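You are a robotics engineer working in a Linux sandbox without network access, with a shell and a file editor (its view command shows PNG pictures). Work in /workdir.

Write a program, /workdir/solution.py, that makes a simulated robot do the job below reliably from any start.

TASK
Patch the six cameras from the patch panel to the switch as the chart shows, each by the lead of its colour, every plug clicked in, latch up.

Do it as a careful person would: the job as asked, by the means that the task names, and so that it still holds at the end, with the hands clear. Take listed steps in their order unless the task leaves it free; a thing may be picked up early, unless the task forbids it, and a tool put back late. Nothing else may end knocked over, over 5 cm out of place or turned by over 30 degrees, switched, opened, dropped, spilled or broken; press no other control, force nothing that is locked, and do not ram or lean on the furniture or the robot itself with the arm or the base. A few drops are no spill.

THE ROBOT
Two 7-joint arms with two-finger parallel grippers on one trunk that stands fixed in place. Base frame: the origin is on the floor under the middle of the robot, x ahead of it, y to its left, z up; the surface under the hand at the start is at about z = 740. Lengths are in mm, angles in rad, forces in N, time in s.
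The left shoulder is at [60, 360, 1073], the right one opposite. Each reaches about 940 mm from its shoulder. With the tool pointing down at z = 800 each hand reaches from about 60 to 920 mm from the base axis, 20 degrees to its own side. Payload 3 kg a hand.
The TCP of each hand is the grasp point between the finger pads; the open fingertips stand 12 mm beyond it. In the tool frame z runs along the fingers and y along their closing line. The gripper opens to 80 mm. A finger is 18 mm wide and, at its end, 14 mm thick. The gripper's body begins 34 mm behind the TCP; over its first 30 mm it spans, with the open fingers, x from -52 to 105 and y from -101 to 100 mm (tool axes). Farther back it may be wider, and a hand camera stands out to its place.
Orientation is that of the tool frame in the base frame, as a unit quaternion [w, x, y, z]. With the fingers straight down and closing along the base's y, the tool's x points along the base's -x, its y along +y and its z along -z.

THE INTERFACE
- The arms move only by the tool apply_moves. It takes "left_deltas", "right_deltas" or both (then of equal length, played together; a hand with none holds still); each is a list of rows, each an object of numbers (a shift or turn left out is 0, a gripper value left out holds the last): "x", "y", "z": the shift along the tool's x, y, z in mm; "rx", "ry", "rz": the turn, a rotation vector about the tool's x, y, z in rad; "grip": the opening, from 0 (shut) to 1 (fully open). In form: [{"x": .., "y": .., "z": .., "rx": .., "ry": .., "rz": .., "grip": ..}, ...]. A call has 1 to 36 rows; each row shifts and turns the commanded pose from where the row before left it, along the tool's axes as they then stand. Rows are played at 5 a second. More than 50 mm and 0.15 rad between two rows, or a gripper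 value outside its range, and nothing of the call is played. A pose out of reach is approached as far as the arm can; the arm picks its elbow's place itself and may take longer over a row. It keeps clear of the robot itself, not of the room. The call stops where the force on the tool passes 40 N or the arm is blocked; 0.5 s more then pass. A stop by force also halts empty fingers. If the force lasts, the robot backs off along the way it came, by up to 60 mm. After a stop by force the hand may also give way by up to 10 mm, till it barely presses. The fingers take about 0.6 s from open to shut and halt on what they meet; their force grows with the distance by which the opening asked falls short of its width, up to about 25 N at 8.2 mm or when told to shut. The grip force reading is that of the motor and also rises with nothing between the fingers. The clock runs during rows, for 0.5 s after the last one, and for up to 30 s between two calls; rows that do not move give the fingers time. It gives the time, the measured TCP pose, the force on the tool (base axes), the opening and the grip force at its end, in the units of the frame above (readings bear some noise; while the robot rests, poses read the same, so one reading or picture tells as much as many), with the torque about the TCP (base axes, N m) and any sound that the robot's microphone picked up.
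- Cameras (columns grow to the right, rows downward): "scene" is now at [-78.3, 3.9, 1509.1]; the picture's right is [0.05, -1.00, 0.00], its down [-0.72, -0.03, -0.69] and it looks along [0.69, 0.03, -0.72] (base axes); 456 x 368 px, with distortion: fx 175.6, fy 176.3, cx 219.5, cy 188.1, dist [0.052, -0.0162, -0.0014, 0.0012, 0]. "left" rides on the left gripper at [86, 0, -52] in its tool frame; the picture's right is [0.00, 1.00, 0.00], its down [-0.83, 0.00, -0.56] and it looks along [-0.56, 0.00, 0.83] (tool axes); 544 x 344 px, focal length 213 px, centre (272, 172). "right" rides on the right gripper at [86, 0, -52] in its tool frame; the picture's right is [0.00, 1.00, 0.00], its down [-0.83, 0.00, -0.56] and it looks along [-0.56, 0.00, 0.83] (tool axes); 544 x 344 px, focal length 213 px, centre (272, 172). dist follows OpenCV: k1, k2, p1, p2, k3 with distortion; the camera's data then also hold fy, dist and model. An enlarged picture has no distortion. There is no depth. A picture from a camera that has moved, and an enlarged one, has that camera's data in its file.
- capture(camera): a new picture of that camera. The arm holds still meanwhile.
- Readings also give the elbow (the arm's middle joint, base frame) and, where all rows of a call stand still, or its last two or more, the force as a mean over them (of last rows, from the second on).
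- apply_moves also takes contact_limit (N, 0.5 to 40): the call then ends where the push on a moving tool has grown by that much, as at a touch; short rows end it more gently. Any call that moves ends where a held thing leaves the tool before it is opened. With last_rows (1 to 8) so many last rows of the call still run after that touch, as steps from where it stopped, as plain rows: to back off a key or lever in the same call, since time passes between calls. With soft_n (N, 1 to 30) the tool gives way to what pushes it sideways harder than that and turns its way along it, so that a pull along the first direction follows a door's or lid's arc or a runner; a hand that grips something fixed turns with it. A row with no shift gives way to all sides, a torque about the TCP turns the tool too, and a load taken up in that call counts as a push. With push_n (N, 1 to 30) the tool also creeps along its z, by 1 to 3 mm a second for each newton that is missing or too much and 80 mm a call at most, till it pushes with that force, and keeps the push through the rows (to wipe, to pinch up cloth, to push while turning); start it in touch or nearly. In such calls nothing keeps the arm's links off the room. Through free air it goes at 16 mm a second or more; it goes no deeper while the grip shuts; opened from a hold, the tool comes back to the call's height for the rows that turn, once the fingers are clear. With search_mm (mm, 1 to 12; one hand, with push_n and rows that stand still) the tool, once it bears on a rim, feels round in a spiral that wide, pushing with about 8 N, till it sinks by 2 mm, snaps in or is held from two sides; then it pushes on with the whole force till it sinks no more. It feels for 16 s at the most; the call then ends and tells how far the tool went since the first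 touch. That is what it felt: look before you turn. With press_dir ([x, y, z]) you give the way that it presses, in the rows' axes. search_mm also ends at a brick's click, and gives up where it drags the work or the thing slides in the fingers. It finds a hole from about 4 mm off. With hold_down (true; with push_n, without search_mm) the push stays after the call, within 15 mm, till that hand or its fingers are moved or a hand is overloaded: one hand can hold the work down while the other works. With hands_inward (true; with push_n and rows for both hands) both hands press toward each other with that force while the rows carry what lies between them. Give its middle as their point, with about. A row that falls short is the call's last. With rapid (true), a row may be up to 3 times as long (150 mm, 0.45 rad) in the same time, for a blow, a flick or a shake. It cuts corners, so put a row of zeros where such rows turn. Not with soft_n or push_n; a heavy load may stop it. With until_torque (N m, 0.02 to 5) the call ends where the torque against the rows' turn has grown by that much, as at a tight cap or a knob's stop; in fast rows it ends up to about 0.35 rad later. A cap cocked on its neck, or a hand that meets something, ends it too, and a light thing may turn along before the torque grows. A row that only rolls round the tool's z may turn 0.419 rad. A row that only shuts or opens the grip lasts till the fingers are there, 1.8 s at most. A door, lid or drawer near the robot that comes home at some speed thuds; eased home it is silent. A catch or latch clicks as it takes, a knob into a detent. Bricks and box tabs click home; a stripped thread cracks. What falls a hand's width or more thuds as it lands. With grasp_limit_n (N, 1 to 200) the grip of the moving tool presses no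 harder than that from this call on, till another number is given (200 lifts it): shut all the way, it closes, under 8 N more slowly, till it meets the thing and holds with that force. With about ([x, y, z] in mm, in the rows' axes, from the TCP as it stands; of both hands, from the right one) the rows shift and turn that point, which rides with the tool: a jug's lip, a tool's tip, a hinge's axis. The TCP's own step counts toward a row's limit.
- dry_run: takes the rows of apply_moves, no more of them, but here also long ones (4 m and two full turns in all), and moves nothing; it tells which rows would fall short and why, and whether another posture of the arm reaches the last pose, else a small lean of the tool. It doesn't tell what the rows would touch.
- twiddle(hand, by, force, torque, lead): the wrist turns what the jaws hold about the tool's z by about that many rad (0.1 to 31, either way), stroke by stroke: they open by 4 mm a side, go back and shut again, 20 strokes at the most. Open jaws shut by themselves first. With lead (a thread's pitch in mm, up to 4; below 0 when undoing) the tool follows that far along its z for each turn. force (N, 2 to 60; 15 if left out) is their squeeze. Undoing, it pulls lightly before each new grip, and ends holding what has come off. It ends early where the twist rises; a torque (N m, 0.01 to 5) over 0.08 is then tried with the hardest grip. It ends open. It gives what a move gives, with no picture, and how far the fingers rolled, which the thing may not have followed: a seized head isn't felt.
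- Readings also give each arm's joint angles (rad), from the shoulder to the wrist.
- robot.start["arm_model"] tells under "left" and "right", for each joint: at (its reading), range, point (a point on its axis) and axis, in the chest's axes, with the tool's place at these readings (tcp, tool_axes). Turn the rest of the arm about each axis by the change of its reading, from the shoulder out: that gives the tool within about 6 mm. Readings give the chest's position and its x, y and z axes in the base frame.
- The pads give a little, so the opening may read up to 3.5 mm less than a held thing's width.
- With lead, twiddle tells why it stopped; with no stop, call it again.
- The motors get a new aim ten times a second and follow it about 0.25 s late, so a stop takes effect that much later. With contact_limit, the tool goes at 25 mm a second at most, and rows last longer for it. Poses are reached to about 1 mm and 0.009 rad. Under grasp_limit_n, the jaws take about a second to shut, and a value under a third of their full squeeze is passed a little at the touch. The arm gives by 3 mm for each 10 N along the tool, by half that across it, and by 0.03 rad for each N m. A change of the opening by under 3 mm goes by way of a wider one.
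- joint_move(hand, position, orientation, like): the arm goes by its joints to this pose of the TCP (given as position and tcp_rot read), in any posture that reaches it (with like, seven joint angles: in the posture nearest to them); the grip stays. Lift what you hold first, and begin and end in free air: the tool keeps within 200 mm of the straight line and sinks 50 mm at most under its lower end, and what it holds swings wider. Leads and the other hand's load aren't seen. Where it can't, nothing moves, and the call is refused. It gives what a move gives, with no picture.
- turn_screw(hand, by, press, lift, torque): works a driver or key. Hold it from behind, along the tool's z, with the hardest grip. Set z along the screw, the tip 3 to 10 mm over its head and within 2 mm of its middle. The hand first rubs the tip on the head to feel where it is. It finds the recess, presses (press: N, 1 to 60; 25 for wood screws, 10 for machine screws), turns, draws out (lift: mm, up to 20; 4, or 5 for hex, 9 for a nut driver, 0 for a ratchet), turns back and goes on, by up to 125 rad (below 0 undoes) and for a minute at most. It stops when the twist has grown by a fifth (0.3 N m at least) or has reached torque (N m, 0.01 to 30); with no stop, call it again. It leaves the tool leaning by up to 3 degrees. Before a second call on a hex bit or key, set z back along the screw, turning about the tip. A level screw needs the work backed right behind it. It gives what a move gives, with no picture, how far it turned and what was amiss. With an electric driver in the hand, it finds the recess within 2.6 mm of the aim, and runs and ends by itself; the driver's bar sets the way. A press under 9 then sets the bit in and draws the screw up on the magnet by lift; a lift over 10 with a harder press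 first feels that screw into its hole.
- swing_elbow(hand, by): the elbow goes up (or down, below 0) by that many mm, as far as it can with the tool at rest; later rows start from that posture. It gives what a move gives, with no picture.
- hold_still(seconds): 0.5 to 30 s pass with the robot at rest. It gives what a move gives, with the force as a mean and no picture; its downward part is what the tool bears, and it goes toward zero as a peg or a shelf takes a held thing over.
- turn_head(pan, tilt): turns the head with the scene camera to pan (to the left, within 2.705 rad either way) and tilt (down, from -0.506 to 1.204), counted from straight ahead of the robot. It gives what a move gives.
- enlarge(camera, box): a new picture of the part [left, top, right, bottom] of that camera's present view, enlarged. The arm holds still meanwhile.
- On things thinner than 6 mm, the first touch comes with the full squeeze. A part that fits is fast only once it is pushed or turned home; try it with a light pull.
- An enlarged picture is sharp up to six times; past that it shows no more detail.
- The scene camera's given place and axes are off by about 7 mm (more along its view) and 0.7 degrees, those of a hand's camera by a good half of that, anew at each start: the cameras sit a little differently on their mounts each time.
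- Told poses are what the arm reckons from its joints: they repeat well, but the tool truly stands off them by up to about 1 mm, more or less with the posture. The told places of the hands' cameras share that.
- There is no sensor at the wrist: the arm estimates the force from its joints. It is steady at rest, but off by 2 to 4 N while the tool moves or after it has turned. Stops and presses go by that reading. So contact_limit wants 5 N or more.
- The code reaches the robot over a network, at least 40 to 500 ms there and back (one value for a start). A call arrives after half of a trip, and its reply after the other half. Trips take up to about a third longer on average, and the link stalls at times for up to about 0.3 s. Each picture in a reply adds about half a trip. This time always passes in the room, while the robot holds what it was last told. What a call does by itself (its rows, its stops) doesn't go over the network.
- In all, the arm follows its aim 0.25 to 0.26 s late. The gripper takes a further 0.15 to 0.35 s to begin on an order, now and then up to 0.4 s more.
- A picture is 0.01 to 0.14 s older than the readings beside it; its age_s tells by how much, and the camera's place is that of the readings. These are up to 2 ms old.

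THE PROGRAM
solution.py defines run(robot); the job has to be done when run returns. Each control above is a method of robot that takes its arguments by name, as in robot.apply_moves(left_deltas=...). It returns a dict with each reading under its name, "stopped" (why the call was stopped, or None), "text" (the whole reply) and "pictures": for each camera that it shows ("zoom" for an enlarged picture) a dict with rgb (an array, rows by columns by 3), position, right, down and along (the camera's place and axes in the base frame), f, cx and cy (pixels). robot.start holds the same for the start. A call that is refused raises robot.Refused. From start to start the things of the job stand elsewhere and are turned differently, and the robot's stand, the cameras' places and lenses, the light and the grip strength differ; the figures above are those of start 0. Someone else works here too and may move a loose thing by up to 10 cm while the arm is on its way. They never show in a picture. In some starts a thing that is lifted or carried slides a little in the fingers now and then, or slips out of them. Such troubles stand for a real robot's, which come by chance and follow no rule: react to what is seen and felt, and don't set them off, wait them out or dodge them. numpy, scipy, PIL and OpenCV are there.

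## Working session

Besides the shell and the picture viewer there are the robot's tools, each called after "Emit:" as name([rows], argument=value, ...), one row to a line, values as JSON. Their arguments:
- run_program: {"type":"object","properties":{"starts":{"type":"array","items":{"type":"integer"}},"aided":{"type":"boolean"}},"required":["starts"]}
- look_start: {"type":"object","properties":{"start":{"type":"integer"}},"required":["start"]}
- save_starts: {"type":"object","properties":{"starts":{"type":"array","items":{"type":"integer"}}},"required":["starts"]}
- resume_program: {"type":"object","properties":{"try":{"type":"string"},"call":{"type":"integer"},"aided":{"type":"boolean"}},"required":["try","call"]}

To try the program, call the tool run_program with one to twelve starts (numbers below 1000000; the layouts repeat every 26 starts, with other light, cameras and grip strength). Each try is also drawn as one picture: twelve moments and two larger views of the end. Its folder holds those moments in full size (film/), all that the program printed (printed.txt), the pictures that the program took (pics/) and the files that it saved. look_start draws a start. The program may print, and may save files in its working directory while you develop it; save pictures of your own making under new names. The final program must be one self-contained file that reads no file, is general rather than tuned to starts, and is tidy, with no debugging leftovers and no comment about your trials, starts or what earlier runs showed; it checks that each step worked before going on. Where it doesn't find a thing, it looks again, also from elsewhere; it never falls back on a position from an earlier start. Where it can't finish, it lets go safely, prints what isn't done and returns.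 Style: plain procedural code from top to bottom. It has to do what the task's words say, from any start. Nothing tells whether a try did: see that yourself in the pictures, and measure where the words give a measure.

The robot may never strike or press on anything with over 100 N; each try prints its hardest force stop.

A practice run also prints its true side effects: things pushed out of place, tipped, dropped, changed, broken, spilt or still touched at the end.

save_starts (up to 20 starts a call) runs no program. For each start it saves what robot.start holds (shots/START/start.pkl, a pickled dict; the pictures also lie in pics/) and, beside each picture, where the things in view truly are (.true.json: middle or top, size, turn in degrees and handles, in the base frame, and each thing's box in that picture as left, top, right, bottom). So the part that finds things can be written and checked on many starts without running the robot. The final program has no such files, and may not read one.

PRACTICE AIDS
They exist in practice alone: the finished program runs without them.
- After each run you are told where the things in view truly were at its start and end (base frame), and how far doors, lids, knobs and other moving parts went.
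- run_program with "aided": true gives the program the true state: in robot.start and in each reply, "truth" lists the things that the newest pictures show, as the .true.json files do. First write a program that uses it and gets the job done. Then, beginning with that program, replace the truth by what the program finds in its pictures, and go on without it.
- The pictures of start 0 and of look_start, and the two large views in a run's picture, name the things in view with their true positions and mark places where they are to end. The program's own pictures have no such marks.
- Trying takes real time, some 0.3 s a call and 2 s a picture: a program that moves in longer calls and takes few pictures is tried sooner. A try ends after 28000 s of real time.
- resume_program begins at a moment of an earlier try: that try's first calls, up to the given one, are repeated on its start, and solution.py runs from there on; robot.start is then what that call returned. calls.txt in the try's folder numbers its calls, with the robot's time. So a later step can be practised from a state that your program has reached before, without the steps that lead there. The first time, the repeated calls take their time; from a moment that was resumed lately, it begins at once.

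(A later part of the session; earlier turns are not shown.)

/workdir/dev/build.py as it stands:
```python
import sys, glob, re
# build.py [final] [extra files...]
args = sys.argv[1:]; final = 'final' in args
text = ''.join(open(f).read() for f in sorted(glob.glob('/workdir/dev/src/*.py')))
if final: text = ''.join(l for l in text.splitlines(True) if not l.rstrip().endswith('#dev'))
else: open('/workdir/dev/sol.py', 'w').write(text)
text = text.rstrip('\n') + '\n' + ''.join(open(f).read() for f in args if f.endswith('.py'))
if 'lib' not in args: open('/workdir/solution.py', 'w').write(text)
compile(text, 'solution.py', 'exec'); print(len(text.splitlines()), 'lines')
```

View /workdir/runs/039_start441/film.png

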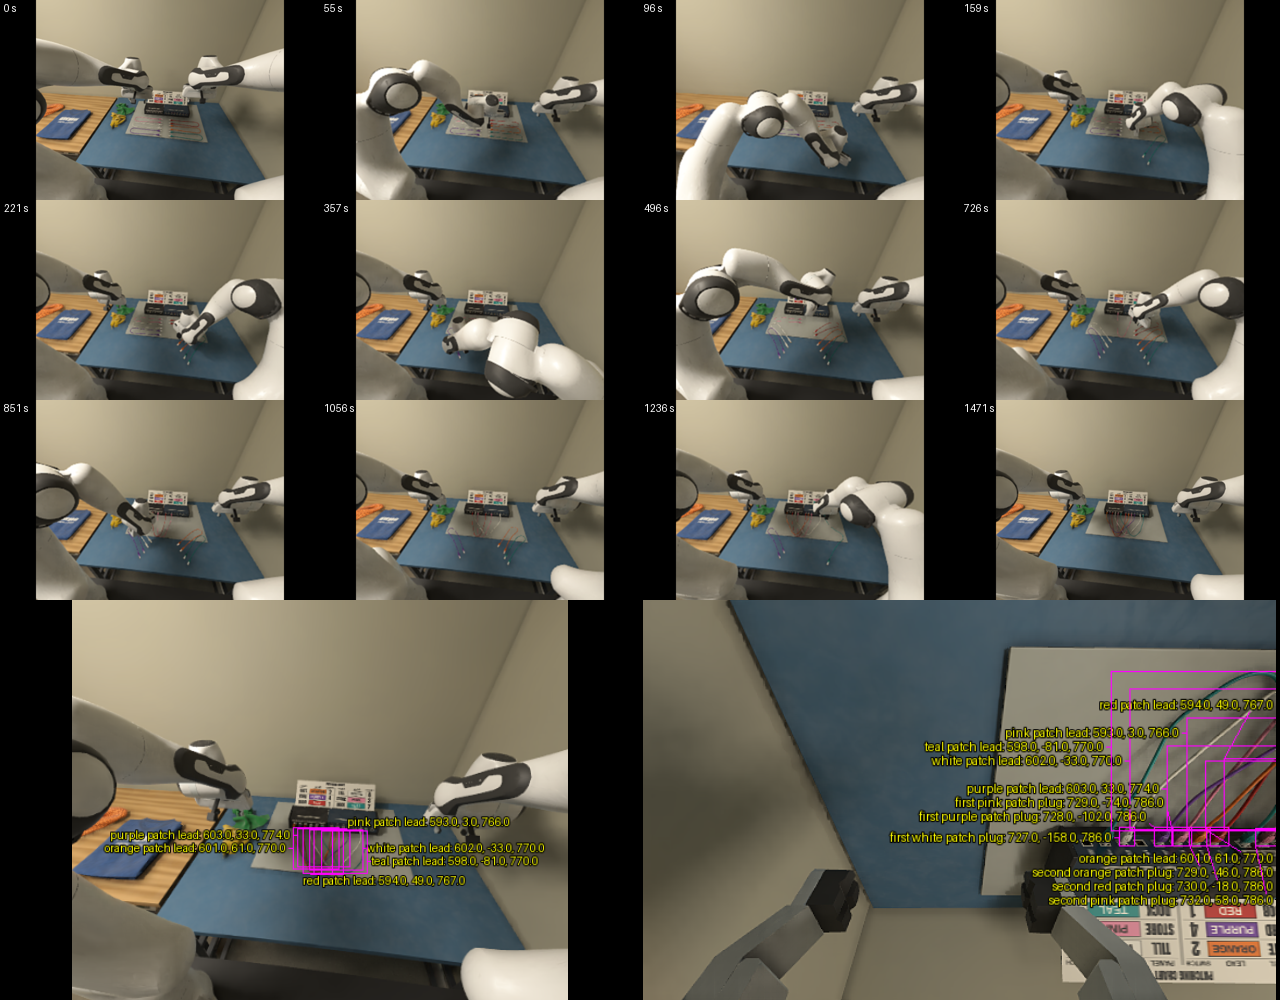

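```bash
cd /workdir/dev; python3 build.py final; wc -l /workdir/solution.py; awk 'length>120{print FILENAME": "FNR": "length}' /workdir/solution.py; sed -n 1,420p /workdir/solution.py
```

```text
1237 lines
1237 /workdir/solution.py
/workdir/solution.py: 604: 121
/workdir/solution.py: 778: 121
/workdir/solution.py: 956: 123
/workdir/solution.py: 1104: 121
"""Patch six cameras from the panel to the switch as the chart shows.

The hands find the cabinet and read the chart. They spread the leads toward the robot, so that no plug
stays where the finished loops will hang. Then each plug is taken by its boot and felt into its jack.

Lengths are in mm, angles in degrees. Places are in the cabinet's frame: its origin is on the mat under
the middle of the cabinet's face, with x into the cabinet, y to the left and z up. A hand's pose is
[x, y, z, yaw, pitch]; at yaw and pitch 0 the fingers point down with the camera behind them, and
a positive pitch points them forward.
"""
import itertools

import cv2
import numpy as np
from scipy.optimize import least_squares, linear_sum_assignment
from scipy.spatial.transform import Rotation

SIDE = {'left': 1, 'right': -1}
OTHER = {'left': 'right', 'right': 'left'}
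SHOULDER = np.array([60, 360, 1073])   # the left one, in the base frame

# The cabinet, the chart and the mat.
JACKS = np.r_[192 - 28 * np.arange(6), 4 - 28 * np.arange(8)]   # y of the panel's jacks, then the switch's
PANEL_JACKS = 6
RIM_Z = 39.3            # middle of a jack's white rim
JACK_Z = 38.0           # axis of a seated plug
MAT_SIDE, MAT_THICKNESS = 340, 8
CHART_FOOT = np.array([93, 0, RIM_Z])
CHART_UP = np.array([1, 0, 1]) / np.sqrt(2)
CHART_HALVES, CHART_ROWS = (0, 207), (118.5, 87, 55.5)   # right ends of the rows; their way up the chart

# Strength and hue of each lead's colour against grey, in the plane of chroma().
COLOURS = {name: strength * np.exp(1j * np.radians(hue)) for name, strength, hue in [
    ('orange', .88, 61), ('red', .82, 34), ('pink', .33, 5), ('purple', .44, 301), ('teal', .6, 212),
    ('white', 0, 0)]}
TABLE_TINT, WHITE_TINT = -.18 - .28j, -.02 + .04j

# A plug, about the middle of its boot, with x toward the tip and z toward the latch. Each part is coloured (1),
# the white latch (2) or the gap before the tip (3), and is given by cross-sections (x, half width, bottom, top).
PLUG_PARTS = [(label, np.array([(x, y, z) for x, half, *heights in sections for y in (-half, half) for z in heights]))
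              for label, sections in [
                  (3, [(29, 5, -2, 2), (43, 6, -2, 2)]),
                  (1, [(-32, 2.5, -1.5, 1.5), (-19, 2.5, -1.5, 1.5)]),
                  (1, [(-19, 3.5, -2.7, 2.7), (-7, 5.2, -3.8, 3.8)]),
                  (1, [(-7, 5.2, -3.8, 3.8), (-4, 6.4, -4.7, 4.7), (6, 6.4, -4.7, 4.7)]),
                  (1, [(6, 3.8, -2, 2), (11.5, 3.8, -2, 2)]),
                  (2, [(5, 1.6, 6.7, 7.5), (14.5, 1.6, 5.2, 6)]),
                  (2, [(14.5, 3, 5.2, 6), (25.3, 3, 3.4, 4.3)])]]
TIP = 26                # from the boot's middle to the tip
SEATED_X = -13.8        # the boot's middle when the plug is home

LEG = 239               # from a folded lead's bend to its boots

LOOPS_X = -280          # finished loops hang between here and the cabinet
CLEAR_Z = 100           # a hand at this height clears the cabinet and the leads
BOOT_OPENING, CABLE_OPENING, FREE_OPENING = 22, 14, 26
OPEN_VIEW = [72, 20, 472, 273]         # the part of a hand's picture that lies before its fingers
FRONT_VIEW = [-200, -20, 200, 0, 30]   # a pose from which the whole cabinet shows
# Where the two plugs of each lead on the left are spread to, as (x, y, heading); the right is its mirror image.
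FAN = [[(-440, 177, -149), (-377, 152, -141)],
       [(-337, 136, -136), (-288, 124, -132)],
       [(-208, 93, -118), (-158, 83, -114)]]
STRETCHED = np.array([-410, -20, 0, -135, 0, 0])   # where the free plug of a half-plugged left lead lies at ease

X, Y, Z = np.eye(3)
state = {}


# ---------------------------------------------------------------- moving

def turned(rotation_vector):
    return Rotation.from_rotvec(rotation_vector).as_matrix()


def turn_between(axes, other_axes):
    return Rotation.from_matrix(axes.T @ other_axes).as_rotvec()


def wrapped(angle, middle=0):
    return (angle - middle + 180) % 360 - 180 + middle


def ahead(heading):
    """The level unit vector, or vectors, of a heading."""
    angle = np.radians(heading)
    return np.stack([np.cos(angle), np.sin(angle), 0 * angle], -1)


def tool_axes(yaw, pitch):
    return Rotation.from_euler('ZY', [yaw, 180 - pitch], degrees=True).as_matrix()


def into_frame(frame, place, axes):
    """A place and axes of the base frame, as seen from frame, which is [x, y, z, yaw]."""
    back = turned(-np.radians(frame[3]) * Z)
    return back @ (place - frame[:3]), back @ axes


def told(hand):
    """The tool's place and axes in the base frame, as last read."""
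    w, x, y, z = state['reading'][hand + '_tcp_rot']
    return np.array(state['reading'][hand + '_position']), Rotation.from_quat([x, y, z, w]).as_matrix()


def as_pose(hand, place, axes):
    place, axes = into_frame(state['frame'][hand], place, axes)
    yaw, pitch = np.degrees(np.arctan2([-axes[0, 1], -axes[2, 0]], [axes[1, 1], -axes[2, 2]]))
    return np.r_[place, wrapped(yaw, -45 * SIDE[hand]), pitch]


def pose_of(hand):
    return as_pose(hand, *told(hand))


def rows_through(hand, stops, widest_turn=7.5):
    """Rows that lead through stops, each (pose, mm a row), and the commanded place and axes after them."""
    frame = state['frame'][hand]
    to_base = turned(np.radians(frame[3]) * Z)
    place, axes = state['aim'][hand]
    last, rows = as_pose(hand, place, axes), []
    for pose, step in stops:
        way = np.asarray(pose) - last
        count = int(max(np.linalg.norm(way[:3]) / step, np.hypot(*way[3:]) / widest_turn)) + 1
        for goal in np.linspace(last, pose, count + 1)[1:]:
            shift = np.round(axes.T @ (frame[:3] + to_base @ goal[:3] - place), 1)
            turn = np.round(turn_between(axes, to_base @ tool_axes(*goal[3:])), 3)
            place, axes = place + axes @ shift, axes @ turned(turn)
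            rows.append(dict(zip(('x', 'y', 'z', 'rx', 'ry', 'rz'), np.r_[shift, turn].tolist())))
        last = last + way
    return rows, (place, axes)


def play(hand, rows, aim, **options):
    """Play rows that end at aim and keep track of the commanded pose. True if the hand got there."""
    for first in range(0, len(rows), 36):
        reply = state['robot'].apply_moves(**{hand + '_deltas': rows[first:first + 36]}, **options)
        state['reading'] = reply
        state['clicks'] += 'snap' in reply['text']
        if reply['stopped']:
            break
    place, axes = told(hand)
    arrived = not reply['stopped'] and np.linalg.norm(place - aim[0]) < 6
    share = .4 if arrived else 1
    state['aim'][hand] = aim[0] + share * (place - aim[0]), aim[1] @ turned(share * turn_between(aim[1], axes))
    return arrived


def move(hand, *stops, opening=None, rest=0, **options):
    rows, aim = rows_through(hand, stops)
    if opening is not None:
        rows[0]['grip'] = opening / 80
    return play(hand, rows + [{'x': 0}] * rest, aim, **options)


def nudge(hand, shift, step, **options):
    return move(hand, (as_pose(hand, *state['aim'][hand]) + np.r_[shift, 0, 0], step), **options)


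def feel_to(hand, pose, step, limit, tries=3):
    """Go to a pose unless something holds the hand back. The joints' friction can feign a touch, so it tries again."""
    return any(not is_pulled(hand) and move(hand, (pose, step), contact_limit=limit) for _ in range(tries))


def is_pulled(hand):
    return np.hypot(*state['reading'][hand + '_wrist_force'][:2]) > 15


def width_of(hand):
    return state['reading'][hand + '_width']


def grip(hand, opening, **options):
    if not play(hand, [{'grip': opening / 80}], state['aim'][hand], **options):
        play(hand, [{'grip': opening / 80}], state['aim'][hand])
    return width_of(hand)


def in_reach(hand, *poses):
    if any(abs(pose[3] + 45 * SIDE[hand]) > 178 for pose in poses):
        return False
    rows, _ = rows_through(hand, [(pose, 150) for pose in poses], widest_turn=40)
    return 'fall short' not in state['robot'].dry_run(**{hand + '_deltas': rows})['text']


def raised(pose, height=CLEAR_Z):
    return np.r_[pose[:2], height, pose[3:]]


def from_shoulder(hand, place):
    """The level way from a hand's shoulder to a place."""
    shoulder, _ = into_frame(state['frame'][hand], SHOULDER * [1, SIDE[hand], 1], np.eye(3))
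    return (place[:3] - shoulder) * [1, 1, 0]


def cramped(hand, place):
    return np.linalg.norm(from_shoulder(hand, place)) < 380


def hand_near(place):
    """The hand on the side of a place, unless that lies too close to its shoulder."""
    hand = 'left' if place[1] > 0 else 'right'
    return OTHER[hand] if cramped(hand, place) else hand


def rise(hand):
    """Lift a hand clear of everything, and away from its shoulder where the elbow could not fold further."""
    pose = pose_of(hand)
    if pose[2] < CLEAR_Z - 5:
        way = from_shoulder(hand, pose)
        outward = np.r_[way * max(350 / np.linalg.norm(way) - 1, 0), 0, 0]
        move(hand, (raised(pose, max(pose[2], 35)), 15), (raised(pose) + outward, 25))
    for _ in range(3):
        if is_pulled(hand):   # a loop has caught on a finger: give it slack
            force = np.array(state['reading'][hand + '_wrist_force']) * [1, 1, 0]
            nudge(hand, 35 * force / np.linalg.norm(force) + 8 * Z, 8, opening=FREE_OPENING)


def park(hand, aside=400):
    """Put a hand high up on its own side, and unwind its arm if that has become twisted."""
    goal, joints = np.array([-200, aside * SIDE[hand], 250, 0, 5]), hand + '_joint angles'
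    if np.abs(pose_of(hand) - goal).max() < 10:
        return
    rise(hand)
    _, (place, axes) = rows_through(hand, [(goal, 45)])
    if not move(hand, (goal, 45)) or np.abs(state['reading'][joints])[[0, 2, 4]].max() > 1.1:
        try:
            state['reading'] = state['robot'].joint_move(
                hand=hand, position=place.tolist(), like=list(state['robot'].start[joints]),
                orientation=np.roll(Rotation.from_matrix(axes).as_quat(), 1).tolist())
        except state['robot'].Refused:
            return
        state['aim'][hand] = told(hand)


def travel(hand, pose, **options):
    """Go to a pose in the air, over the cabinet and the leads, with the other hand out of the way."""
    park(OTHER[hand])
    rise(hand)
    if move(hand, (pose, 45), **options):
        return True
    park(hand)
    return move(hand, (pose, 45), **options)


def lowest(ground, pitch):
    """The hand's height at which the fingertips just clear the ground."""
    return ground + .8 + 12 * np.cos(np.radians(pitch)) + 9 * abs(np.sin(np.radians(pitch)))


def clears_cabinet(pose):
    """Whether the gripper's body stays off the cabinet at that pose."""
    underside = grid(-34 * Z, X, Y, np.linspace(-52, 105, 9), np.linspace(-101, 101, 9))
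    x, y, z = (pose[:3] + underside @ tool_axes(*pose[3:]).T).T
    return not np.any((x > -8) & (abs(y) < 235) & (z < 75))

# ---------------------------------------------------------------- cameras

def placed(picture, frame, mount):
    """A picture as a camera in the cabinet's frame. mount corrects its told place and axes (mm, degrees)."""
    axes = np.column_stack([picture['right'], picture['down'], picture['along']])
    eye, axes = into_frame(frame, picture['position'] + axes @ mount[:3], axes @ turned(np.radians(mount[3:])))
    return {'eye': eye, 'axes': axes, 'f': picture['f'], 'rgb': picture['rgb'],
            'centre': np.array([picture['cx'], picture['cy']]) - .5}


def project(camera, points):
    seen = (points - camera['eye']) @ camera['axes']
    return camera['centre'] + camera['f'] * seen[..., :2] / np.maximum(seen[..., 2:], 1)


def sample(camera, image, points, border=cv2.BORDER_CONSTANT):
    """What an image of that camera holds at a two-dimensional array of points."""
    return cv2.remap(image, project(camera, points).astype(np.float32), None, cv2.INTER_LINEAR, borderMode=border)


def grid(origin, right, down, columns, rows):
    return origin + columns[None, :, None] * right + rows[:, None, None] * down


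def face_view(camera, columns, rows):
    """The cabinet's face in grey, seen straight on: columns run to the right, rows down from the rims."""
    return sample(camera, camera['rgb'], grid(RIM_Z * Z, -Y, -Z, columns, rows)).mean(2, dtype=np.float32)


def picture_of(hand, box):
    reply = state['robot'].enlarge(camera=hand, box=[int(edge) for edge in box])
    return reply['pictures']['zoom']


def look(hand, points):
    """A picture from where the hand is, enlarged to just hold the points."""
    (place, axes), frame, mount = told(hand), state['frame'][hand], state['mount'][hand]
    whole = {'position': place + axes @ [86, 0, -52], 'right': axes @ Y, 'down': axes @ [-.83, 0, -.56],
             'along': axes @ [-.56, 0, .83], 'f': 213, 'cx': 272, 'cy': 172, 'rgb': None}
    pixels = np.clip(project(placed(whole, frame, mount), np.reshape(points, (-1, 3))), 10, [534, 334])
    return placed(picture_of(hand, np.r_[pixels.min(0) - 10, pixels.max(0) + 10]), frame, mount)


def chroma(rgb):
    """Colour without brightness, as a complex number whose angle is the hue."""
    red, green, blue = np.moveaxis(np.log(np.float32(rgb) + 8), -1, 0)
    return (red - green) / 2 ** .5 + 1j * (red + green - 2 * blue) / 6 ** .5


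# ---------------------------------------------------------------- the cabinet

def rim_template(resolution):
    across, up = np.meshgrid(np.arange(-10, 10.1, resolution), np.arange(-9, 9.1, resolution))
    return np.exp(-np.maximum(abs(across) - 7.15, abs(up) - 6) ** 2 / 1.3).astype(np.float32)


def search_cabinet(picture, mount, mat_height):
    """The frame in which the row of jacks fits the picture best, and how well, from 0 to 1."""
    best, template, columns = (0, None), rim_template(1), np.arange(-510., 511)
    for x, yaw in itertools.product(range(660, 880, 5), range(-8, 9, 2)):
        frame = np.array([x, 0, mat_height, yaw], float)
        face = face_view(placed(picture, frame, mount), columns, np.arange(-21., 22))
        match = cv2.matchTemplate(face, template, cv2.TM_CCOEFF_NORMED)
        fit = np.mean([match[:, 200 - y:801 - y] for y in JACKS], 0)
        row, column = np.unravel_index(fit.argmax(), fit.shape)
        if fit.max() > best[0]:
            best = fit.max(), frame + np.r_[ahead(yaw - 90) * (column - 300) - (row - 12) * Z, 0]
    return best


def find_rims(camera, reach):
    """The jacks that show within reach of where they are expected: their places and their pixels."""
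    places, pixels = [], []
    for y in JACKS:
        place = np.array([0, y, RIM_Z])
        corners = project(camera, grid(place, Y, Z, np.array([-12, 12]), np.array([-11, 11])))
        if corners.min() < 0 or (corners > [543, 343]).any():
            continue
        face = face_view(camera, np.arange(-10 - reach, 10.1 + reach, .2) - y, np.arange(-9 - reach, 9.1 + reach, .2))
        _, fit, _, spot = cv2.minMaxLoc(cv2.matchTemplate(face, rim_template(.2), cv2.TM_CCOEFF_NORMED))
        if fit > .7:
            places.append(place)
            pixels.append(project(camera, place - np.r_[0, np.array(spot) * .2 - reach]))
    return np.reshape(places, (-1, 3)), np.reshape(pixels, (-1, 2))


def find_pads(picture):
    """The pixels of the inner, lower corners of the two dark pads, which must stand against a plain wall."""
    grey = cv2.GaussianBlur(picture['rgb'].mean(2, dtype=np.float32), (0, 0), .8)
    dark = grey < (np.median(grey[150:250, 240:300]) + np.percentile(grey[150:267], 2)) / 2
    _, labels, boxes, _ = cv2.connectedComponentsWithStats(
        cv2.morphologyEx(np.uint8(dark), cv2.MORPH_OPEN, np.ones((7, 7))))
    first, second = (boxes[labels[195:235, column - 15:column + 15].max()] for column in (90, 454))
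    return np.array([[first[0] + first[2], first[1]], second[:2]]) - .5


def fit_frame(guess, pads, sightings):
    """The cabinet's frame and the camera's mount that explain where the pads and the rims were seen."""
    def misfit(values):
        frame, mount, wobbles = values[:4], values[4:10], values[10:].reshape(-1, 6)
        parts = [mount / [3, 3, 3, .4, .4, .4], (wobbles / [.5, .5, .5, .1, .1, .1]).ravel(),
                 (frame - guess) / [30, 30, 5, 5]]
        picture, places, pixels = pads
        parts.append((project(placed(picture, np.zeros(4), mount), places) - pixels).ravel())
        for (picture, places, pixels), wobble in zip(sightings, wobbles):
            parts.append((project(placed(picture, frame, mount + wobble), places) - pixels).ravel() / .4)
        return np.concatenate(parts)
    values = least_squares(misfit, np.r_[guess, np.zeros(6 + 6 * len(sightings))], loss='soft_l1', f_scale=2).x
    return values[:4], values[4:10]


# ---------------------------------------------------------------- the chart

def lettering(ink):
    """The writing in a patch (high values are ink), centred and brought to one size."""
    ink = cv2.morphologyEx(ink, cv2.MORPH_TOPHAT, np.ones((41, 15)))
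    low, high = np.percentile(ink, [25, 97])
    ink = np.clip((ink - low) / max(high - low, 1) * 1.6 - .4, 0, 1).astype(np.float32)
    moments = cv2.moments(ink + 1e-6)
    column, row = moments['m10'] / moments['m00'], moments['m01'] / moments['m00']
    across, down = (np.sqrt(moments[name] / moments['m00']) for name in ('mu20', 'mu02'))
    across, down = (across / 18 if across > down else down / 8), down / 8
    to_patch = np.array([[across, 0, column - 40 * across], [0, down, row - 18 * down]])
    shape = cv2.warpAffine(ink, to_patch, (80, 36), flags=cv2.INTER_LINEAR | cv2.WARP_INVERSE_MAP)
    return cv2.GaussianBlur(shape, (0, 0), 1)


def alike(writing, other):
    """How well two pieces of writing agree once they are laid over each other, up to 1."""
    other = np.pad(other, ((3, 3), (8, 8)))
    return max(cv2.matchTemplate(other, cv2.resize(writing, (width, 36)), cv2.TM_CCOEFF_NORMED).max()
               for width in range(74, 87))


def label_of(camera, jack):
    """The writing over a jack: a dark name on the panel, a light number on the switch."""
    if jack < PANEL_JACKS:
        return lettering(-face_view(camera, np.arange(-11.5, 11.5, .2) - JACKS[jack], np.arange(-22, -13, .2)))
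    return lettering(face_view(camera, np.arange(-7, 7, .2) - JACKS[jack], np.arange(-24, -10, .2)))


def chart_entry(camera, right_end):
    """A row of the chart: its name, the chroma of its colour patch against the paper, and its number."""
    name, patch, number = (
        sample(camera, camera['rgb'], grid(right_end, -Y, -CHART_UP, np.arange(*span, .4), np.arange(-half, half, .4)))
        for span, half in (((-198, -141), 14), ((-134, -49), 10), ((-38, -10), 14)))
    tint = chroma(np.median(patch, (0, 1))) - chroma(np.median(number, (0, 1)))
    return lettering(-name.mean(2)), tint, lettering(-number.mean(2))


def match_chart(entries, labels):
    """The two jacks of each colour, and how well the worst piece of writing matched, up to 1."""
    names, tints, numbers = (np.array(column) for column in zip(*entries))
    name_fit = np.array([[alike(name, label) for label in labels[:PANEL_JACKS]] for name in names])
    number_fit = np.array([[alike(number, label) for label in labels[PANEL_JACKS:]] for number in numbers])
    rows, panel = linear_sum_assignment(-name_fit)
    _, switch = linear_sum_assignment(-number_fit)
    _, colours = linear_sum_assignment(abs(tints[:, None] - np.array(list(COLOURS.values()))) ** 2)
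    chart = {list(COLOURS)[colour]: [int(first), int(PANEL_JACKS + second)]
             for colour, first, second in zip(colours, panel, switch)}
    return chart, min(name_fit[rows, panel].min(), number_fit[rows, switch].min())


# ---------------------------------------------------------------- seeing the leads
```

```bash
sed -n 420,830p /workdir/solution.py
```

```text
def find_mat_edge(camera, grey):
    """The line along which the table's colour gives way to the mat's: a place on it, and its slant."""
    table, edges = np.float32(np.sign(((chroma(camera['rgb']) - grey) / TABLE_TINT).real - .5)), []
    for slant in np.arange(-20, 20.1, .5):
        places = grid(camera['eye'] * Y, ahead(slant + 90), X, np.arange(-100, 101, 4), np.arange(-380, -130))
        surplus = np.cumsum(sample(camera, table, places).sum(1))
        edges.append((surplus.max(), places[surplus.argmax()].mean(0) + X, slant))
    return max(edges, key=lambda edge: edge[0])[1:]


def onto_mat(places):
    """How far each place lies behind the mat's front edge."""
    on_edge, slant = state['mat_edge']
    return (places[..., :3] - on_edge) @ ahead(slant)


def ground_at(places):
    """The height of the mat or the table under each place."""
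    return np.where((onto_mat(places) > 0) & (abs(places[..., 1]) < MAT_SIDE), 0, -MAT_THICKNESS)


def pixel_places(camera):
    """Where each pixel's line of sight meets the mat's level."""
    rows, columns = np.indices(camera['rgb'].shape[:2])
    rays = (np.dstack([columns, rows, 0 * rows]) + np.r_[-camera['centre'], camera['f']]) @ camera['axes'].T
    return camera['eye'] + rays * camera['eye'][2] / np.maximum(-rays[..., 2:], 1)


def ground_colour(rgb, on_mat, size):
    """The colour of the lit mat or table round each pixel."""
    rows, columns = np.indices(on_mat.shape)
    # Black and white specks stand in for the other ground: they leave a median as it is. More white ones lift it.
    specks = np.uint8(255 * ((rows + columns) % 2))[..., None]
    ground = rgb.copy()
    for region in (on_mat, ~on_mat):
        own = np.where(region[..., None], rgb, specks)
        own[(columns + 2 * rows) % 5 == 0] = 255
        ground[region] = cv2.medianBlur(own, size)[region]
    return ground


def with_maps(camera, grey, up_to_x=-4):
    """The camera with a map for each lead: how far each pixel stands out from the ground in that colour."""
    rgb = cv2.GaussianBlur(camera['rgb'], (0, 0), .6)
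    scale, places = camera['f'] / camera['eye'][2], pixel_places(camera)
    ground = ground_colour(rgb, onto_mat(places) > -3, min(2 * int(25 * scale) + 1, 151))
    tint, ground_tint = chroma(rgb) - grey, chroma(ground) - grey
    ways = np.complex64([*COLOURS.values(), TABLE_TINT])[:, None, None] + 1e-3 - ground_tint
    shares = (tint - ground_tint) / ways
    nearest = abs((shares - np.clip(shares.real, .4, 1.2)) * ways).argmin(0)
    maps = {colour: (2.5 * shares[i].real - .55) * (nearest == i) for i, colour in enumerate(COLOURS)}
    lighter = (rgb.sum(2) + 24.) / (ground.sum(2) + 24.) - 1
    white = np.minimum(lighter / (.15 + abs(ground_tint)) - .25, 2 - abs(tint - WHITE_TINT) / .12)
    maps['white'] = cv2.morphologyEx(white, cv2.MORPH_CLOSE, np.ones((2 * int(.9 * scale) + 1,) * 2))
    wanted = places[..., 0] < up_to_x
    return dict(camera, maps={colour: np.float32(np.clip(part, 0, wanted)) for colour, part in maps.items()})


def plug_axes(plug):
    """A plug is [x, y, z, heading, rise, roll] of its boot's middle; its x points to the tip, its z to the latch."""
    return Rotation.from_euler('ZYX', plug[3:] * [1, -1, 1], degrees=True).as_matrix()


def drawn(camera, plug, top_only=False):
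    """Where the plug would show in the picture, by the labels of its parts."""
    canvas, axes = np.zeros(camera['rgb'].shape[:2], np.uint8), plug_axes(plug)
    for label, corners in PLUG_PARTS:
        points = plug[:3] + corners @ axes.T
        if top_only:
            points[:, 2] -= 1.6 * np.minimum(corners[:, 1:] @ axes[2, 1:], 0)
        cv2.fillConvexPoly(canvas, cv2.convexHull(np.int32(16 * project(camera, points))), label, cv2.LINE_8, 4)
    return canvas


def search_plugs(camera, colour):
    """What may be loose plugs of that colour, the likeliest first, as (likeness, plug)."""
    places = grid(0 * X, -Y, -X, np.arange(-400, 400, 1.5), np.arange(0, 530, 1.5))
    own, white = (sample(camera, camera['maps'][name], places) for name in (colour, 'white'))
    above = {'eye': 1500 * Z, 'axes': np.column_stack([-Y, -X, -Z]), 'f': 1000, 'centre': np.array([26, 26]),
             'rgb': np.zeros((53, 53))}
    headings, scores = np.arange(0, 360, 10), []
    for heading in headings:
        parts = drawn(above, np.array([0, 0, 0, heading, 0, 0.]))
        offsets = grid(0 * X, -Y, -X, *[1.5 * np.arange(-26, 27)] * 2)
        along, across = offsets @ ahead(heading), abs(offsets @ ahead(heading + 90))
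        flanks, cable, latch = (parts == 1) & (across > 3), (parts == 1) & (along < -15), parts == 2
        beside = (across > np.interp(along, [-24, -5], [5, 9])) & (across < 13) & (abs(along) < 32)
        beyond = (along > (30 if colour == 'white' else 16)) & (along < 38) & (across < 6)
        kernel = sum(weight * part / part.sum() for weight, part in
                     ((.6, flanks), (.25, cable), (-.6, beside), (-.35, beyond)))
        scores.append(cv2.filter2D(own, -1, kernel) + cv2.filter2D(white, -1, .15 * latch / latch.sum()))
    best, found = np.max(scores, 0) * (places[..., 0] > -498), []
    while best.max() > .3 and len(found) < 5:
        row, column = np.unravel_index(best.argmax(), best.shape)
        place, heading = places[row, column], headings[np.argmax([score[row, column] for score in scores])]
        lifted = place + (camera['eye'] - place) * (ground_at(place) + 5) / camera['eye'][2]
        found.append((float(best.max()), np.r_[lifted, wrapped(heading), 0, 0]))
        best[np.linalg.norm(places - place - np.clip((places - place) @ ahead(heading), -40, 25)[..., None]
                            * ahead(heading), axis=2) < 11] = 0
    return found


def likeness(cameras, colour, plug):
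    """How well the pictures show a plug there: about 1 if they do, below 0 if they do not."""
    total = 0
    for camera in cameras:
        parts = drawn(camera, plug, top_only=colour == 'white')   # white's shaded sides are as grey as the mat
        for label, name in ((1, colour), (2, 'white')):
            shown = camera['maps'][name][parts == label]
            total += (1.6 * shown.sum() - .6 * shown.size) / camera['plug_area']
        total -= 1.6 * camera['maps'][colour][parts == 3].sum() / camera['plug_area']
    return total / len(cameras)


def around(camera, plug):
    """The part of a camera's maps that lies round a plug, at about two pixels a millimetre."""
    scale = 2.2 * ((plug[:3] - camera['eye']) @ camera['axes'][:, 2]) / camera['f']
    shift = 110 - scale * project(camera, plug[:3])
    maps = {name: cv2.GaussianBlur(cv2.warpAffine(part, np.c_[scale * np.eye(2), shift], (220, 220)), (0, 0), 1.2)
            for name, part in camera['maps'].items()}
    near = dict(camera, maps=maps, rgb=maps['white'], f=scale * camera['f'], centre=scale * camera['centre'] + shift)
    return dict(near, plug_area=np.count_nonzero(drawn(near, plug) % 3) + 1)


def climb(score, values, steps):
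    """Improve the values by ever smaller steps, which are the rows of steps and the sums of two of them."""
    moves = [sign * step for step in steps for sign in (1, -1)]
    pairs = [first + second for first, second in itertools.combinations(moves, 2) if np.any(first + second)]
    best = score(values)
    for size in (1, .5, .25, .12):
        for _ in range(12):
            before = best
            for choices in (moves, pairs):
                for step in choices if best == before else ():
                    trial = score(values + size * step)
                    if trial > best:
                        best, values = trial, values + size * step
            if best == before:
                break
    return best, values


def resting_rise(plug):
    """How a plug slopes when nothing lies under it: nose down, if its cable comes over the mat's edge."""
    overhang = -onto_mat(plug) / max(-ahead(plug[3])[0], .1)
    return np.interp(overhang, [0, 15, 240], [0, -7, 0])


def fit_plug(cameras, colour, plug):
    """The pose near plug that two or more pictures show best, and its likeness."""
    near = [around(camera, plug) for camera in cameras]
    to_eye = np.mean([camera['eye'] for camera in cameras], 0) - plug[:3]
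    steps = np.diag([2., 2, 0, 6, 8, 24])
    steps[2, :3] = 3 * to_eye / to_eye[2]

    def score(pose):
        sunk = max(0, ground_at(pose) + 4 - pose[2])
        return likeness(near, colour, pose) - .01 * sunk - (pose[4] / 150) ** 2 - abs(wrapped(pose[5])) / 1200

    _, plug = climb(score, plug, steps[:4])
    plug = max((np.r_[plug[:5], roll] for roll in range(-180, 180, 45)), key=score)
    fit, plug = climb(score, plug, steps)
    slope = resting_rise(plug) if abs(plug[4] - resting_rise(plug)) < 7 else plug[4]
    return np.r_[plug[:4], slope, wrapped(plug[5])], fit


def rolled_over(cameras, plug):
    """Whether a plug lies on its side or back, where its gold contacts show rather than its latch."""
    along, across, up = plug_axes(np.r_[plug[:5], 0]).T
    nose = grid(plug[:3], along, across, np.arange(17, 29), np.arange(-6, 7))
    latch = grid(plug[:3] + 4.5 * up, along, across, np.arange(15, 25), np.arange(-2, 3))
    gold = max(sample(camera, camera['maps']['orange'], nose).sum() for camera in cameras)
    white = np.mean([sample(camera, camera['maps']['white'], latch).sum() for camera in cameras])
    return gold > 3 + white / 2 or abs(plug[5]) > 40


def shown_at(cameras, colour, places):
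    """How plainly all cameras show that colour at a two-dimensional array of places."""
    return np.min([sample(camera, camera['maps'][colour], places) for camera in cameras], 0)


def trace_cable(cameras, colour, start):
    """Follow a cable away from its plug while the pictures show it. Points are [x, y, z, heading to the plug]."""
    soft = [cv2.GaussianBlur(camera['maps'][colour], (0, 0), 1.3 * camera['f'] / camera['eye'][2]) for camera in cameras]
    bends, climbs = np.array(list(itertools.product((-18, -9, -3, 0, 3, 9, 18), (-1.5, 0, 1.5)))).T
    paths, sums, support = np.array([[start]]), np.zeros(1), np.ones((1, 1))
    for _ in range(20):
        headings = paths[:, -1, 3:] + bends
        places = paths[:, -1:, :3] - 6 * ahead(headings) + climbs[:, None] * Z
        places[..., 2] = np.maximum(places[..., 2], ground_at(places) + 2.5)
        shown = np.mean([sample(camera, image, places) for camera, image in zip(cameras, soft)], 0)
        totals = sums[:, None] + shown - (bends / 35) ** 2 - .02 * abs(climbs) - .001 * places[..., 2]
        kept = np.unravel_index(np.argsort(-totals, axis=None)[:300], totals.shape)
        paths = np.concatenate([paths[kept[0]], np.c_[places[kept], headings[kept]][:, None]], 1)
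        sums, support = totals[kept], np.c_[support[kept[0]], shown[kept]]
    last = np.flatnonzero(support[0] > .6 * np.median(support[0, 1:6]) + .05)[-1]
    return paths[0, :last + 1]


def cable_near(cameras, colour, place):
    """The spot [x, y, z, heading] at which a cable passes a place on its way toward the cabinet."""
    spots = np.r_[place, 0] + list(itertools.product([0], range(-25, 26), range(2, 50, 2), range(-80, 81, 5)))
    stretches = spots[:, None, :3] + np.arange(-20, 21, 4)[:, None] * ahead(spots[:, 3:])
    shown = np.concatenate([shown_at(cameras, colour, part).mean(1) for part in np.array_split(stretches, 4)])
    return spots[shown.argmax()]


def crowding(cameras, colour, spot, opening):
    """How much is in the way of fingers that come down round a lead at a spot [x, y, z, heading]; 0 if nothing."""
    across = np.arange(-opening / 2 - 14, opening / 2 + 15)
    footprint = grid(spot[:3], ahead(spot[3] + 90), ahead(spot[3]), across, np.arange(-10., 11))
    column = np.vstack([footprint + height * Z for height in range(-2, 40, 3)])
    under_finger = abs(across) > opening / 2 - 2
    shown = np.max([shown_at(cameras, name, column) * (under_finger | (name not in (colour, 'white')))
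                    for name in COLOURS], 0)
    edge = np.ptp(ground_at(np.array([footprint, footprint + 7 * X]))) > 0 and spot[2] < 2
    return np.mean(shown.reshape(-1, *footprint.shape[:2]).max(0) > .6) + .1 * edge


def free_place(camera, wish, colours):
    """The pose nearest to wish where a plug would lie clear of those leads, in the middle of the table."""
    places = grid(0 * X, X, Y, np.arange(-420, LOOPS_X - 15 if state['seated'] else -149, 4.), np.arange(-170, 171, 4.))
    taken = np.max([camera['maps'][colour] for colour in colours], 0)
    cost = np.linalg.norm(places[..., :2] - wish[:2], axis=2)
    for along, aside in itertools.product(range(-40, 31, 4), range(-30, 31, 4)):
        near = places + along * ahead(wish[3]) + aside * ahead(wish[3] + 90)
        cost += 40 * (sample(camera, taken, near) > .6) + 5 * (ground_at(near) != ground_at(places))
    place = places.reshape(-1, 3)[cost.argmin()]
    return np.r_[place[:2], ground_at(place) + 5, wish[3], 0, 0]

# ---------------------------------------------------------------- getting to know the place

def find_cabinet():
    """Set both hands' frames roughly on the cabinet. Gives the picture that showed it, or None."""
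    park('right', 340)
    for pose in (FRONT_VIEW, [-150, -20, 160, -10, 30], [-150, 80, 160, 0, 30], [-260, 0, 180, 0, 35]):
        move('left', (pose, 45), opening=80, rest=2)
        picture = picture_of('left', OPEN_VIEW)
        fit, frame = search_cabinet(picture, state['mount']['left'], state['frame']['left'][2])
        if fit > .42:
            state['frame'] = {hand: frame for hand in SIDE}
            return picture
    return None


def calibrate(hand):
    """Fit a hand's frame and camera mount to its pads and the jacks; give the labels of its own jacks, or None."""
    side, guess, old_mount = SIDE[hand], state['frame']['left'], state['mount'][hand]
    own = np.arange(PANEL_JACKS) if hand == 'left' else np.arange(PANEL_JACKS, len(JACKS))
    park(OTHER[hand])
    move(hand, ([-130, 90 * side, 230, 0, 35], 45), opening=80, rest=2)
    picture, (place, axes) = picture_of(hand, [112, 142, 432, 344]), told(hand)
    corners = np.array([[.7, -width_of(hand) / 2, 16], [.7, width_of(hand) / 2, 16]])
    pads, sightings = (picture, place + corners @ axes.T, find_pads(picture)), []
    frame, mount = fit_frame(guess, pads, sightings)
    for x, y, z, yaw, pitch in ([-55, 100, 150, 0, 5], [-65, 140, 115, -40, 20], [-65, 60, 115, 30, 20],
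                                [-35, 105, 100, 0, 35]):
        move(hand, ([x, y * side, z, yaw * side, pitch], 30), rest=2)
        picture = picture_of(hand, OPEN_VIEW)
        found = [find_rims(placed(picture, frame + [shift, 0, 0, 0], mount), 10) for shift in (0, -10, 10)]
        sightings.append((picture, *max(found, key=lambda rims: len(rims[0]))))
        state['frame'][hand], state['mount'][hand] = frame, mount = fit_frame(guess, pads, sightings)
    if sum(len(places) for _, places, _ in sightings) < 16:
        state['frame'][hand], state['mount'][hand] = guess, old_mount
        return None
    high = placed(sightings[0][0], frame, mount)
    mat = sample(high, high['rgb'], grid(0 * X, -X, side * Y, np.arange(40, 130), np.arange(0, 220)))
    state['grey'][hand] = chroma(np.median(mat, (0, 1)))
    labels = []
    for jacks in np.split(own, 2):
        camera = look(hand, grid(RIM_Z * Z, Y, Z, JACKS[jacks[[0, -1]]] + [14, -14], np.array([10, 24])))
        labels += [label_of(camera, jack) for jack in jacks]
    return labels


def read_chart(hand, labels):
    """The two jacks of each colour, or None if the chart cannot be read."""
    park(OTHER[hand])
    for pose in ([-110, -20, 215, 0, 35], [-60, -40, 200, 0, 40], [-160, 0, 240, 0, 35]):
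        move(hand, (pose, 30), rest=2)
        entries = []
        for shift in CHART_HALVES:
            camera = look(hand, grid(CHART_FOOT, -Y, CHART_UP, np.array([-200, -8]) + shift, np.array([40, 135])))
            entries += [chart_entry(camera, CHART_FOOT - shift * Y + way * CHART_UP) for way in CHART_ROWS]
        chart, fit = match_chart(entries, labels)
        if fit > .8:
            return chart
    return None


def label_strip(camera, wider=0, taller=0):
    """The band of the cabinet's face that bears the labels."""
    return face_view(camera, np.arange(-225. - wider, 226 + wider), np.arange(-30. - taller, -9 + taller))


def front_picture():
    travel('left', FRONT_VIEW, opening=80, rest=2)
    return picture_of('left', OPEN_VIEW)


def remember_face(picture):
    state['label_strip'] = label_strip(placed(picture, state['frame']['left'], state['mount']['left']))


def follow_cabinet():
    """Look at the cabinet from the front. If it has been shifted, move the frames along and give True."""
    picture, frame = front_picture(), state['frame']['left']

    def fits(shift, reach=0):
        strip = label_strip(placed(picture, frame + shift, state['mount']['left']), reach)
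        return cv2.matchTemplate(strip, state['label_strip'], cv2.TM_CCOEFF_NORMED)[0]

    shifts = np.array(list(itertools.product(range(-111, 112, 3), [0.], [0], range(-20, 21))))
    shift = max(shifts, key=lambda shift: fits(shift, 110).max())
    shift[:3] += (fits(shift, 110).argmax() - 110) * ahead(frame[3] + shift[3] - 90)
    fit, shift = climb(lambda shift: fits(shift)[0], shift, np.diag([2, 1, 0, .5]))
    shifted = fit > .6 and np.any(abs(shift) > [5, 2, 1, .7])
    if shifted:
        state['frame'], state['alarms'] = {hand: state['frame'][hand] + shift for hand in SIDE}, []
    return shifted


def cabinet_stayed(hand):
    """Whether a parked hand sees the labels on its side where they were.

    The working hand can hide them, so false alarms are limited to two for each of its places and six in all.
    """
    working = pose_of(OTHER[hand])[:3]
    if len(state['alarms']) >= 6 or sum(np.linalg.norm(working - place) < 40 for place in state['alarms']) >= 2:
        return True
    camera = look(hand, grid(RIM_Z * Z, SIDE[hand] * Y, Z, np.array([60, 260]), np.array([0, 40])))
    first = 0 if hand == 'left' else 320
    seen, known = label_strip(camera, 35, 10)[:, first:first + 200], state['label_strip'][:, first:first + 130]
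    fits = cv2.matchTemplate(seen, known, cv2.TM_CCOEFF_NORMED)
    stayed = fits[6:15, 31:40].max() > max(.42, fits.max() - .12)
    if not stayed:
        state['alarms'].append(working)
    return stayed


# ---------------------------------------------------------------- looking for plugs

def survey(hand, x=-250, y=0):
    """A wide picture of the leads on and near a hand's side of the table."""
    for _ in range(4):
        travel(hand, [x, y * SIDE[hand], 300, -90 * SIDE[hand], -22], rest=2)
        if cabinet_stayed(OTHER[hand]):
            break
        follow_cabinet()
    camera = placed(picture_of(hand, [100, 0, 444, 217]), state['frame'][hand], state['mount'][hand])
    state['mat_edge'] = find_mat_edge(camera, state['grey'][hand])
    state['overview'] = with_maps(camera, state['grey'][hand])
    return state['overview']


def in_a_jack(colour, plug):
    """Whether what seems a loose plug is rather the lead's seated one."""
    return plug[0] > -60 and any(abs(plug[1] - JACKS[jack]) < 40 for jack in state['seated'] & {*state['chart'][colour]})


def loose_plugs(colour, count, mistakes):
    """Where count plugs of a lead seem to lie, the outer one first, apart from places that were mistaken for one."""
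    own, found = state['owner'][colour], []
    for hand, viewpoint in itertools.product((own, OTHER[own]), [(-250, 0), (-190, 150)]):
        sightings = sorted(found + search_plugs(survey(hand, *viewpoint), colour), key=lambda seen: -seen[0])
        found = []
        for score, plug in sightings:
            others = mistakes + [kept for _, kept in found]
            if not in_a_jack(colour, plug) and all(np.linalg.norm(plug[:2] - other[:2]) > 12 for other in others):
                found.append((score, plug))
        if sum(score > (.48 if colour == 'white' else .57) for score, _ in found) >= count:
            break
    return sorted((plug for _, plug in found[:count]), key=lambda plug: plug[0])


def stereo(hand, place, yaw, pitch=0, **options):
    """Two close pictures of a place, taken side by side."""
    cameras = []
    for aside in (-35, 35):
        travel(hand, np.r_[(place + aside * ahead(yaw + 90))[:2], 125, yaw, pitch], rest=2)
        corners = grid(place, ahead(yaw), ahead(yaw + 90), np.array([-70, 70]), np.array([-60, 60]))
        cameras.append(with_maps(look(hand, corners), state['grey'][hand], **options))
    return cameras


def inspect(hand, colour, guess, yaw, pitch=0):
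    """Look closely at what seemed a plug. Gives its pose, or None, and the two cameras."""
    cameras = stereo(hand, guess[:3] - 15 * ahead(guess[3]), yaw, pitch)
    plug, fit = best_plug(cameras, colour, guess)
    return (plug if fit > .25 and not in_a_jack(colour, plug) else None), cameras


def best_plug(cameras, colour, guess):
    """The plug near a guess, whichever way round it lies, and its likeness."""
    seen = [plug for _, plug in search_plugs(cameras[1], colour) if np.linalg.norm(plug[:2] - guess[:2]) < 25]
    starts = [guess, guess + [0, 0, 0, 180, 0, 0]] + seen[:1]
    plug, fit = max((fit_plug(cameras, colour, start) for start in starts), key=lambda found: found[1])
    plug[3] = wrapped(plug[3], guess[3])
    return plug, fit


def seat_of(jack):
    return np.array([SEATED_X, JACKS[jack], JACK_Z, 0, 0, 0])


def hand_for(jack):
    return min(SIDE, key=lambda hand: np.linalg.norm(from_shoulder(hand, seat_of(jack))))


def plug_in_jack(colour, jack):
```

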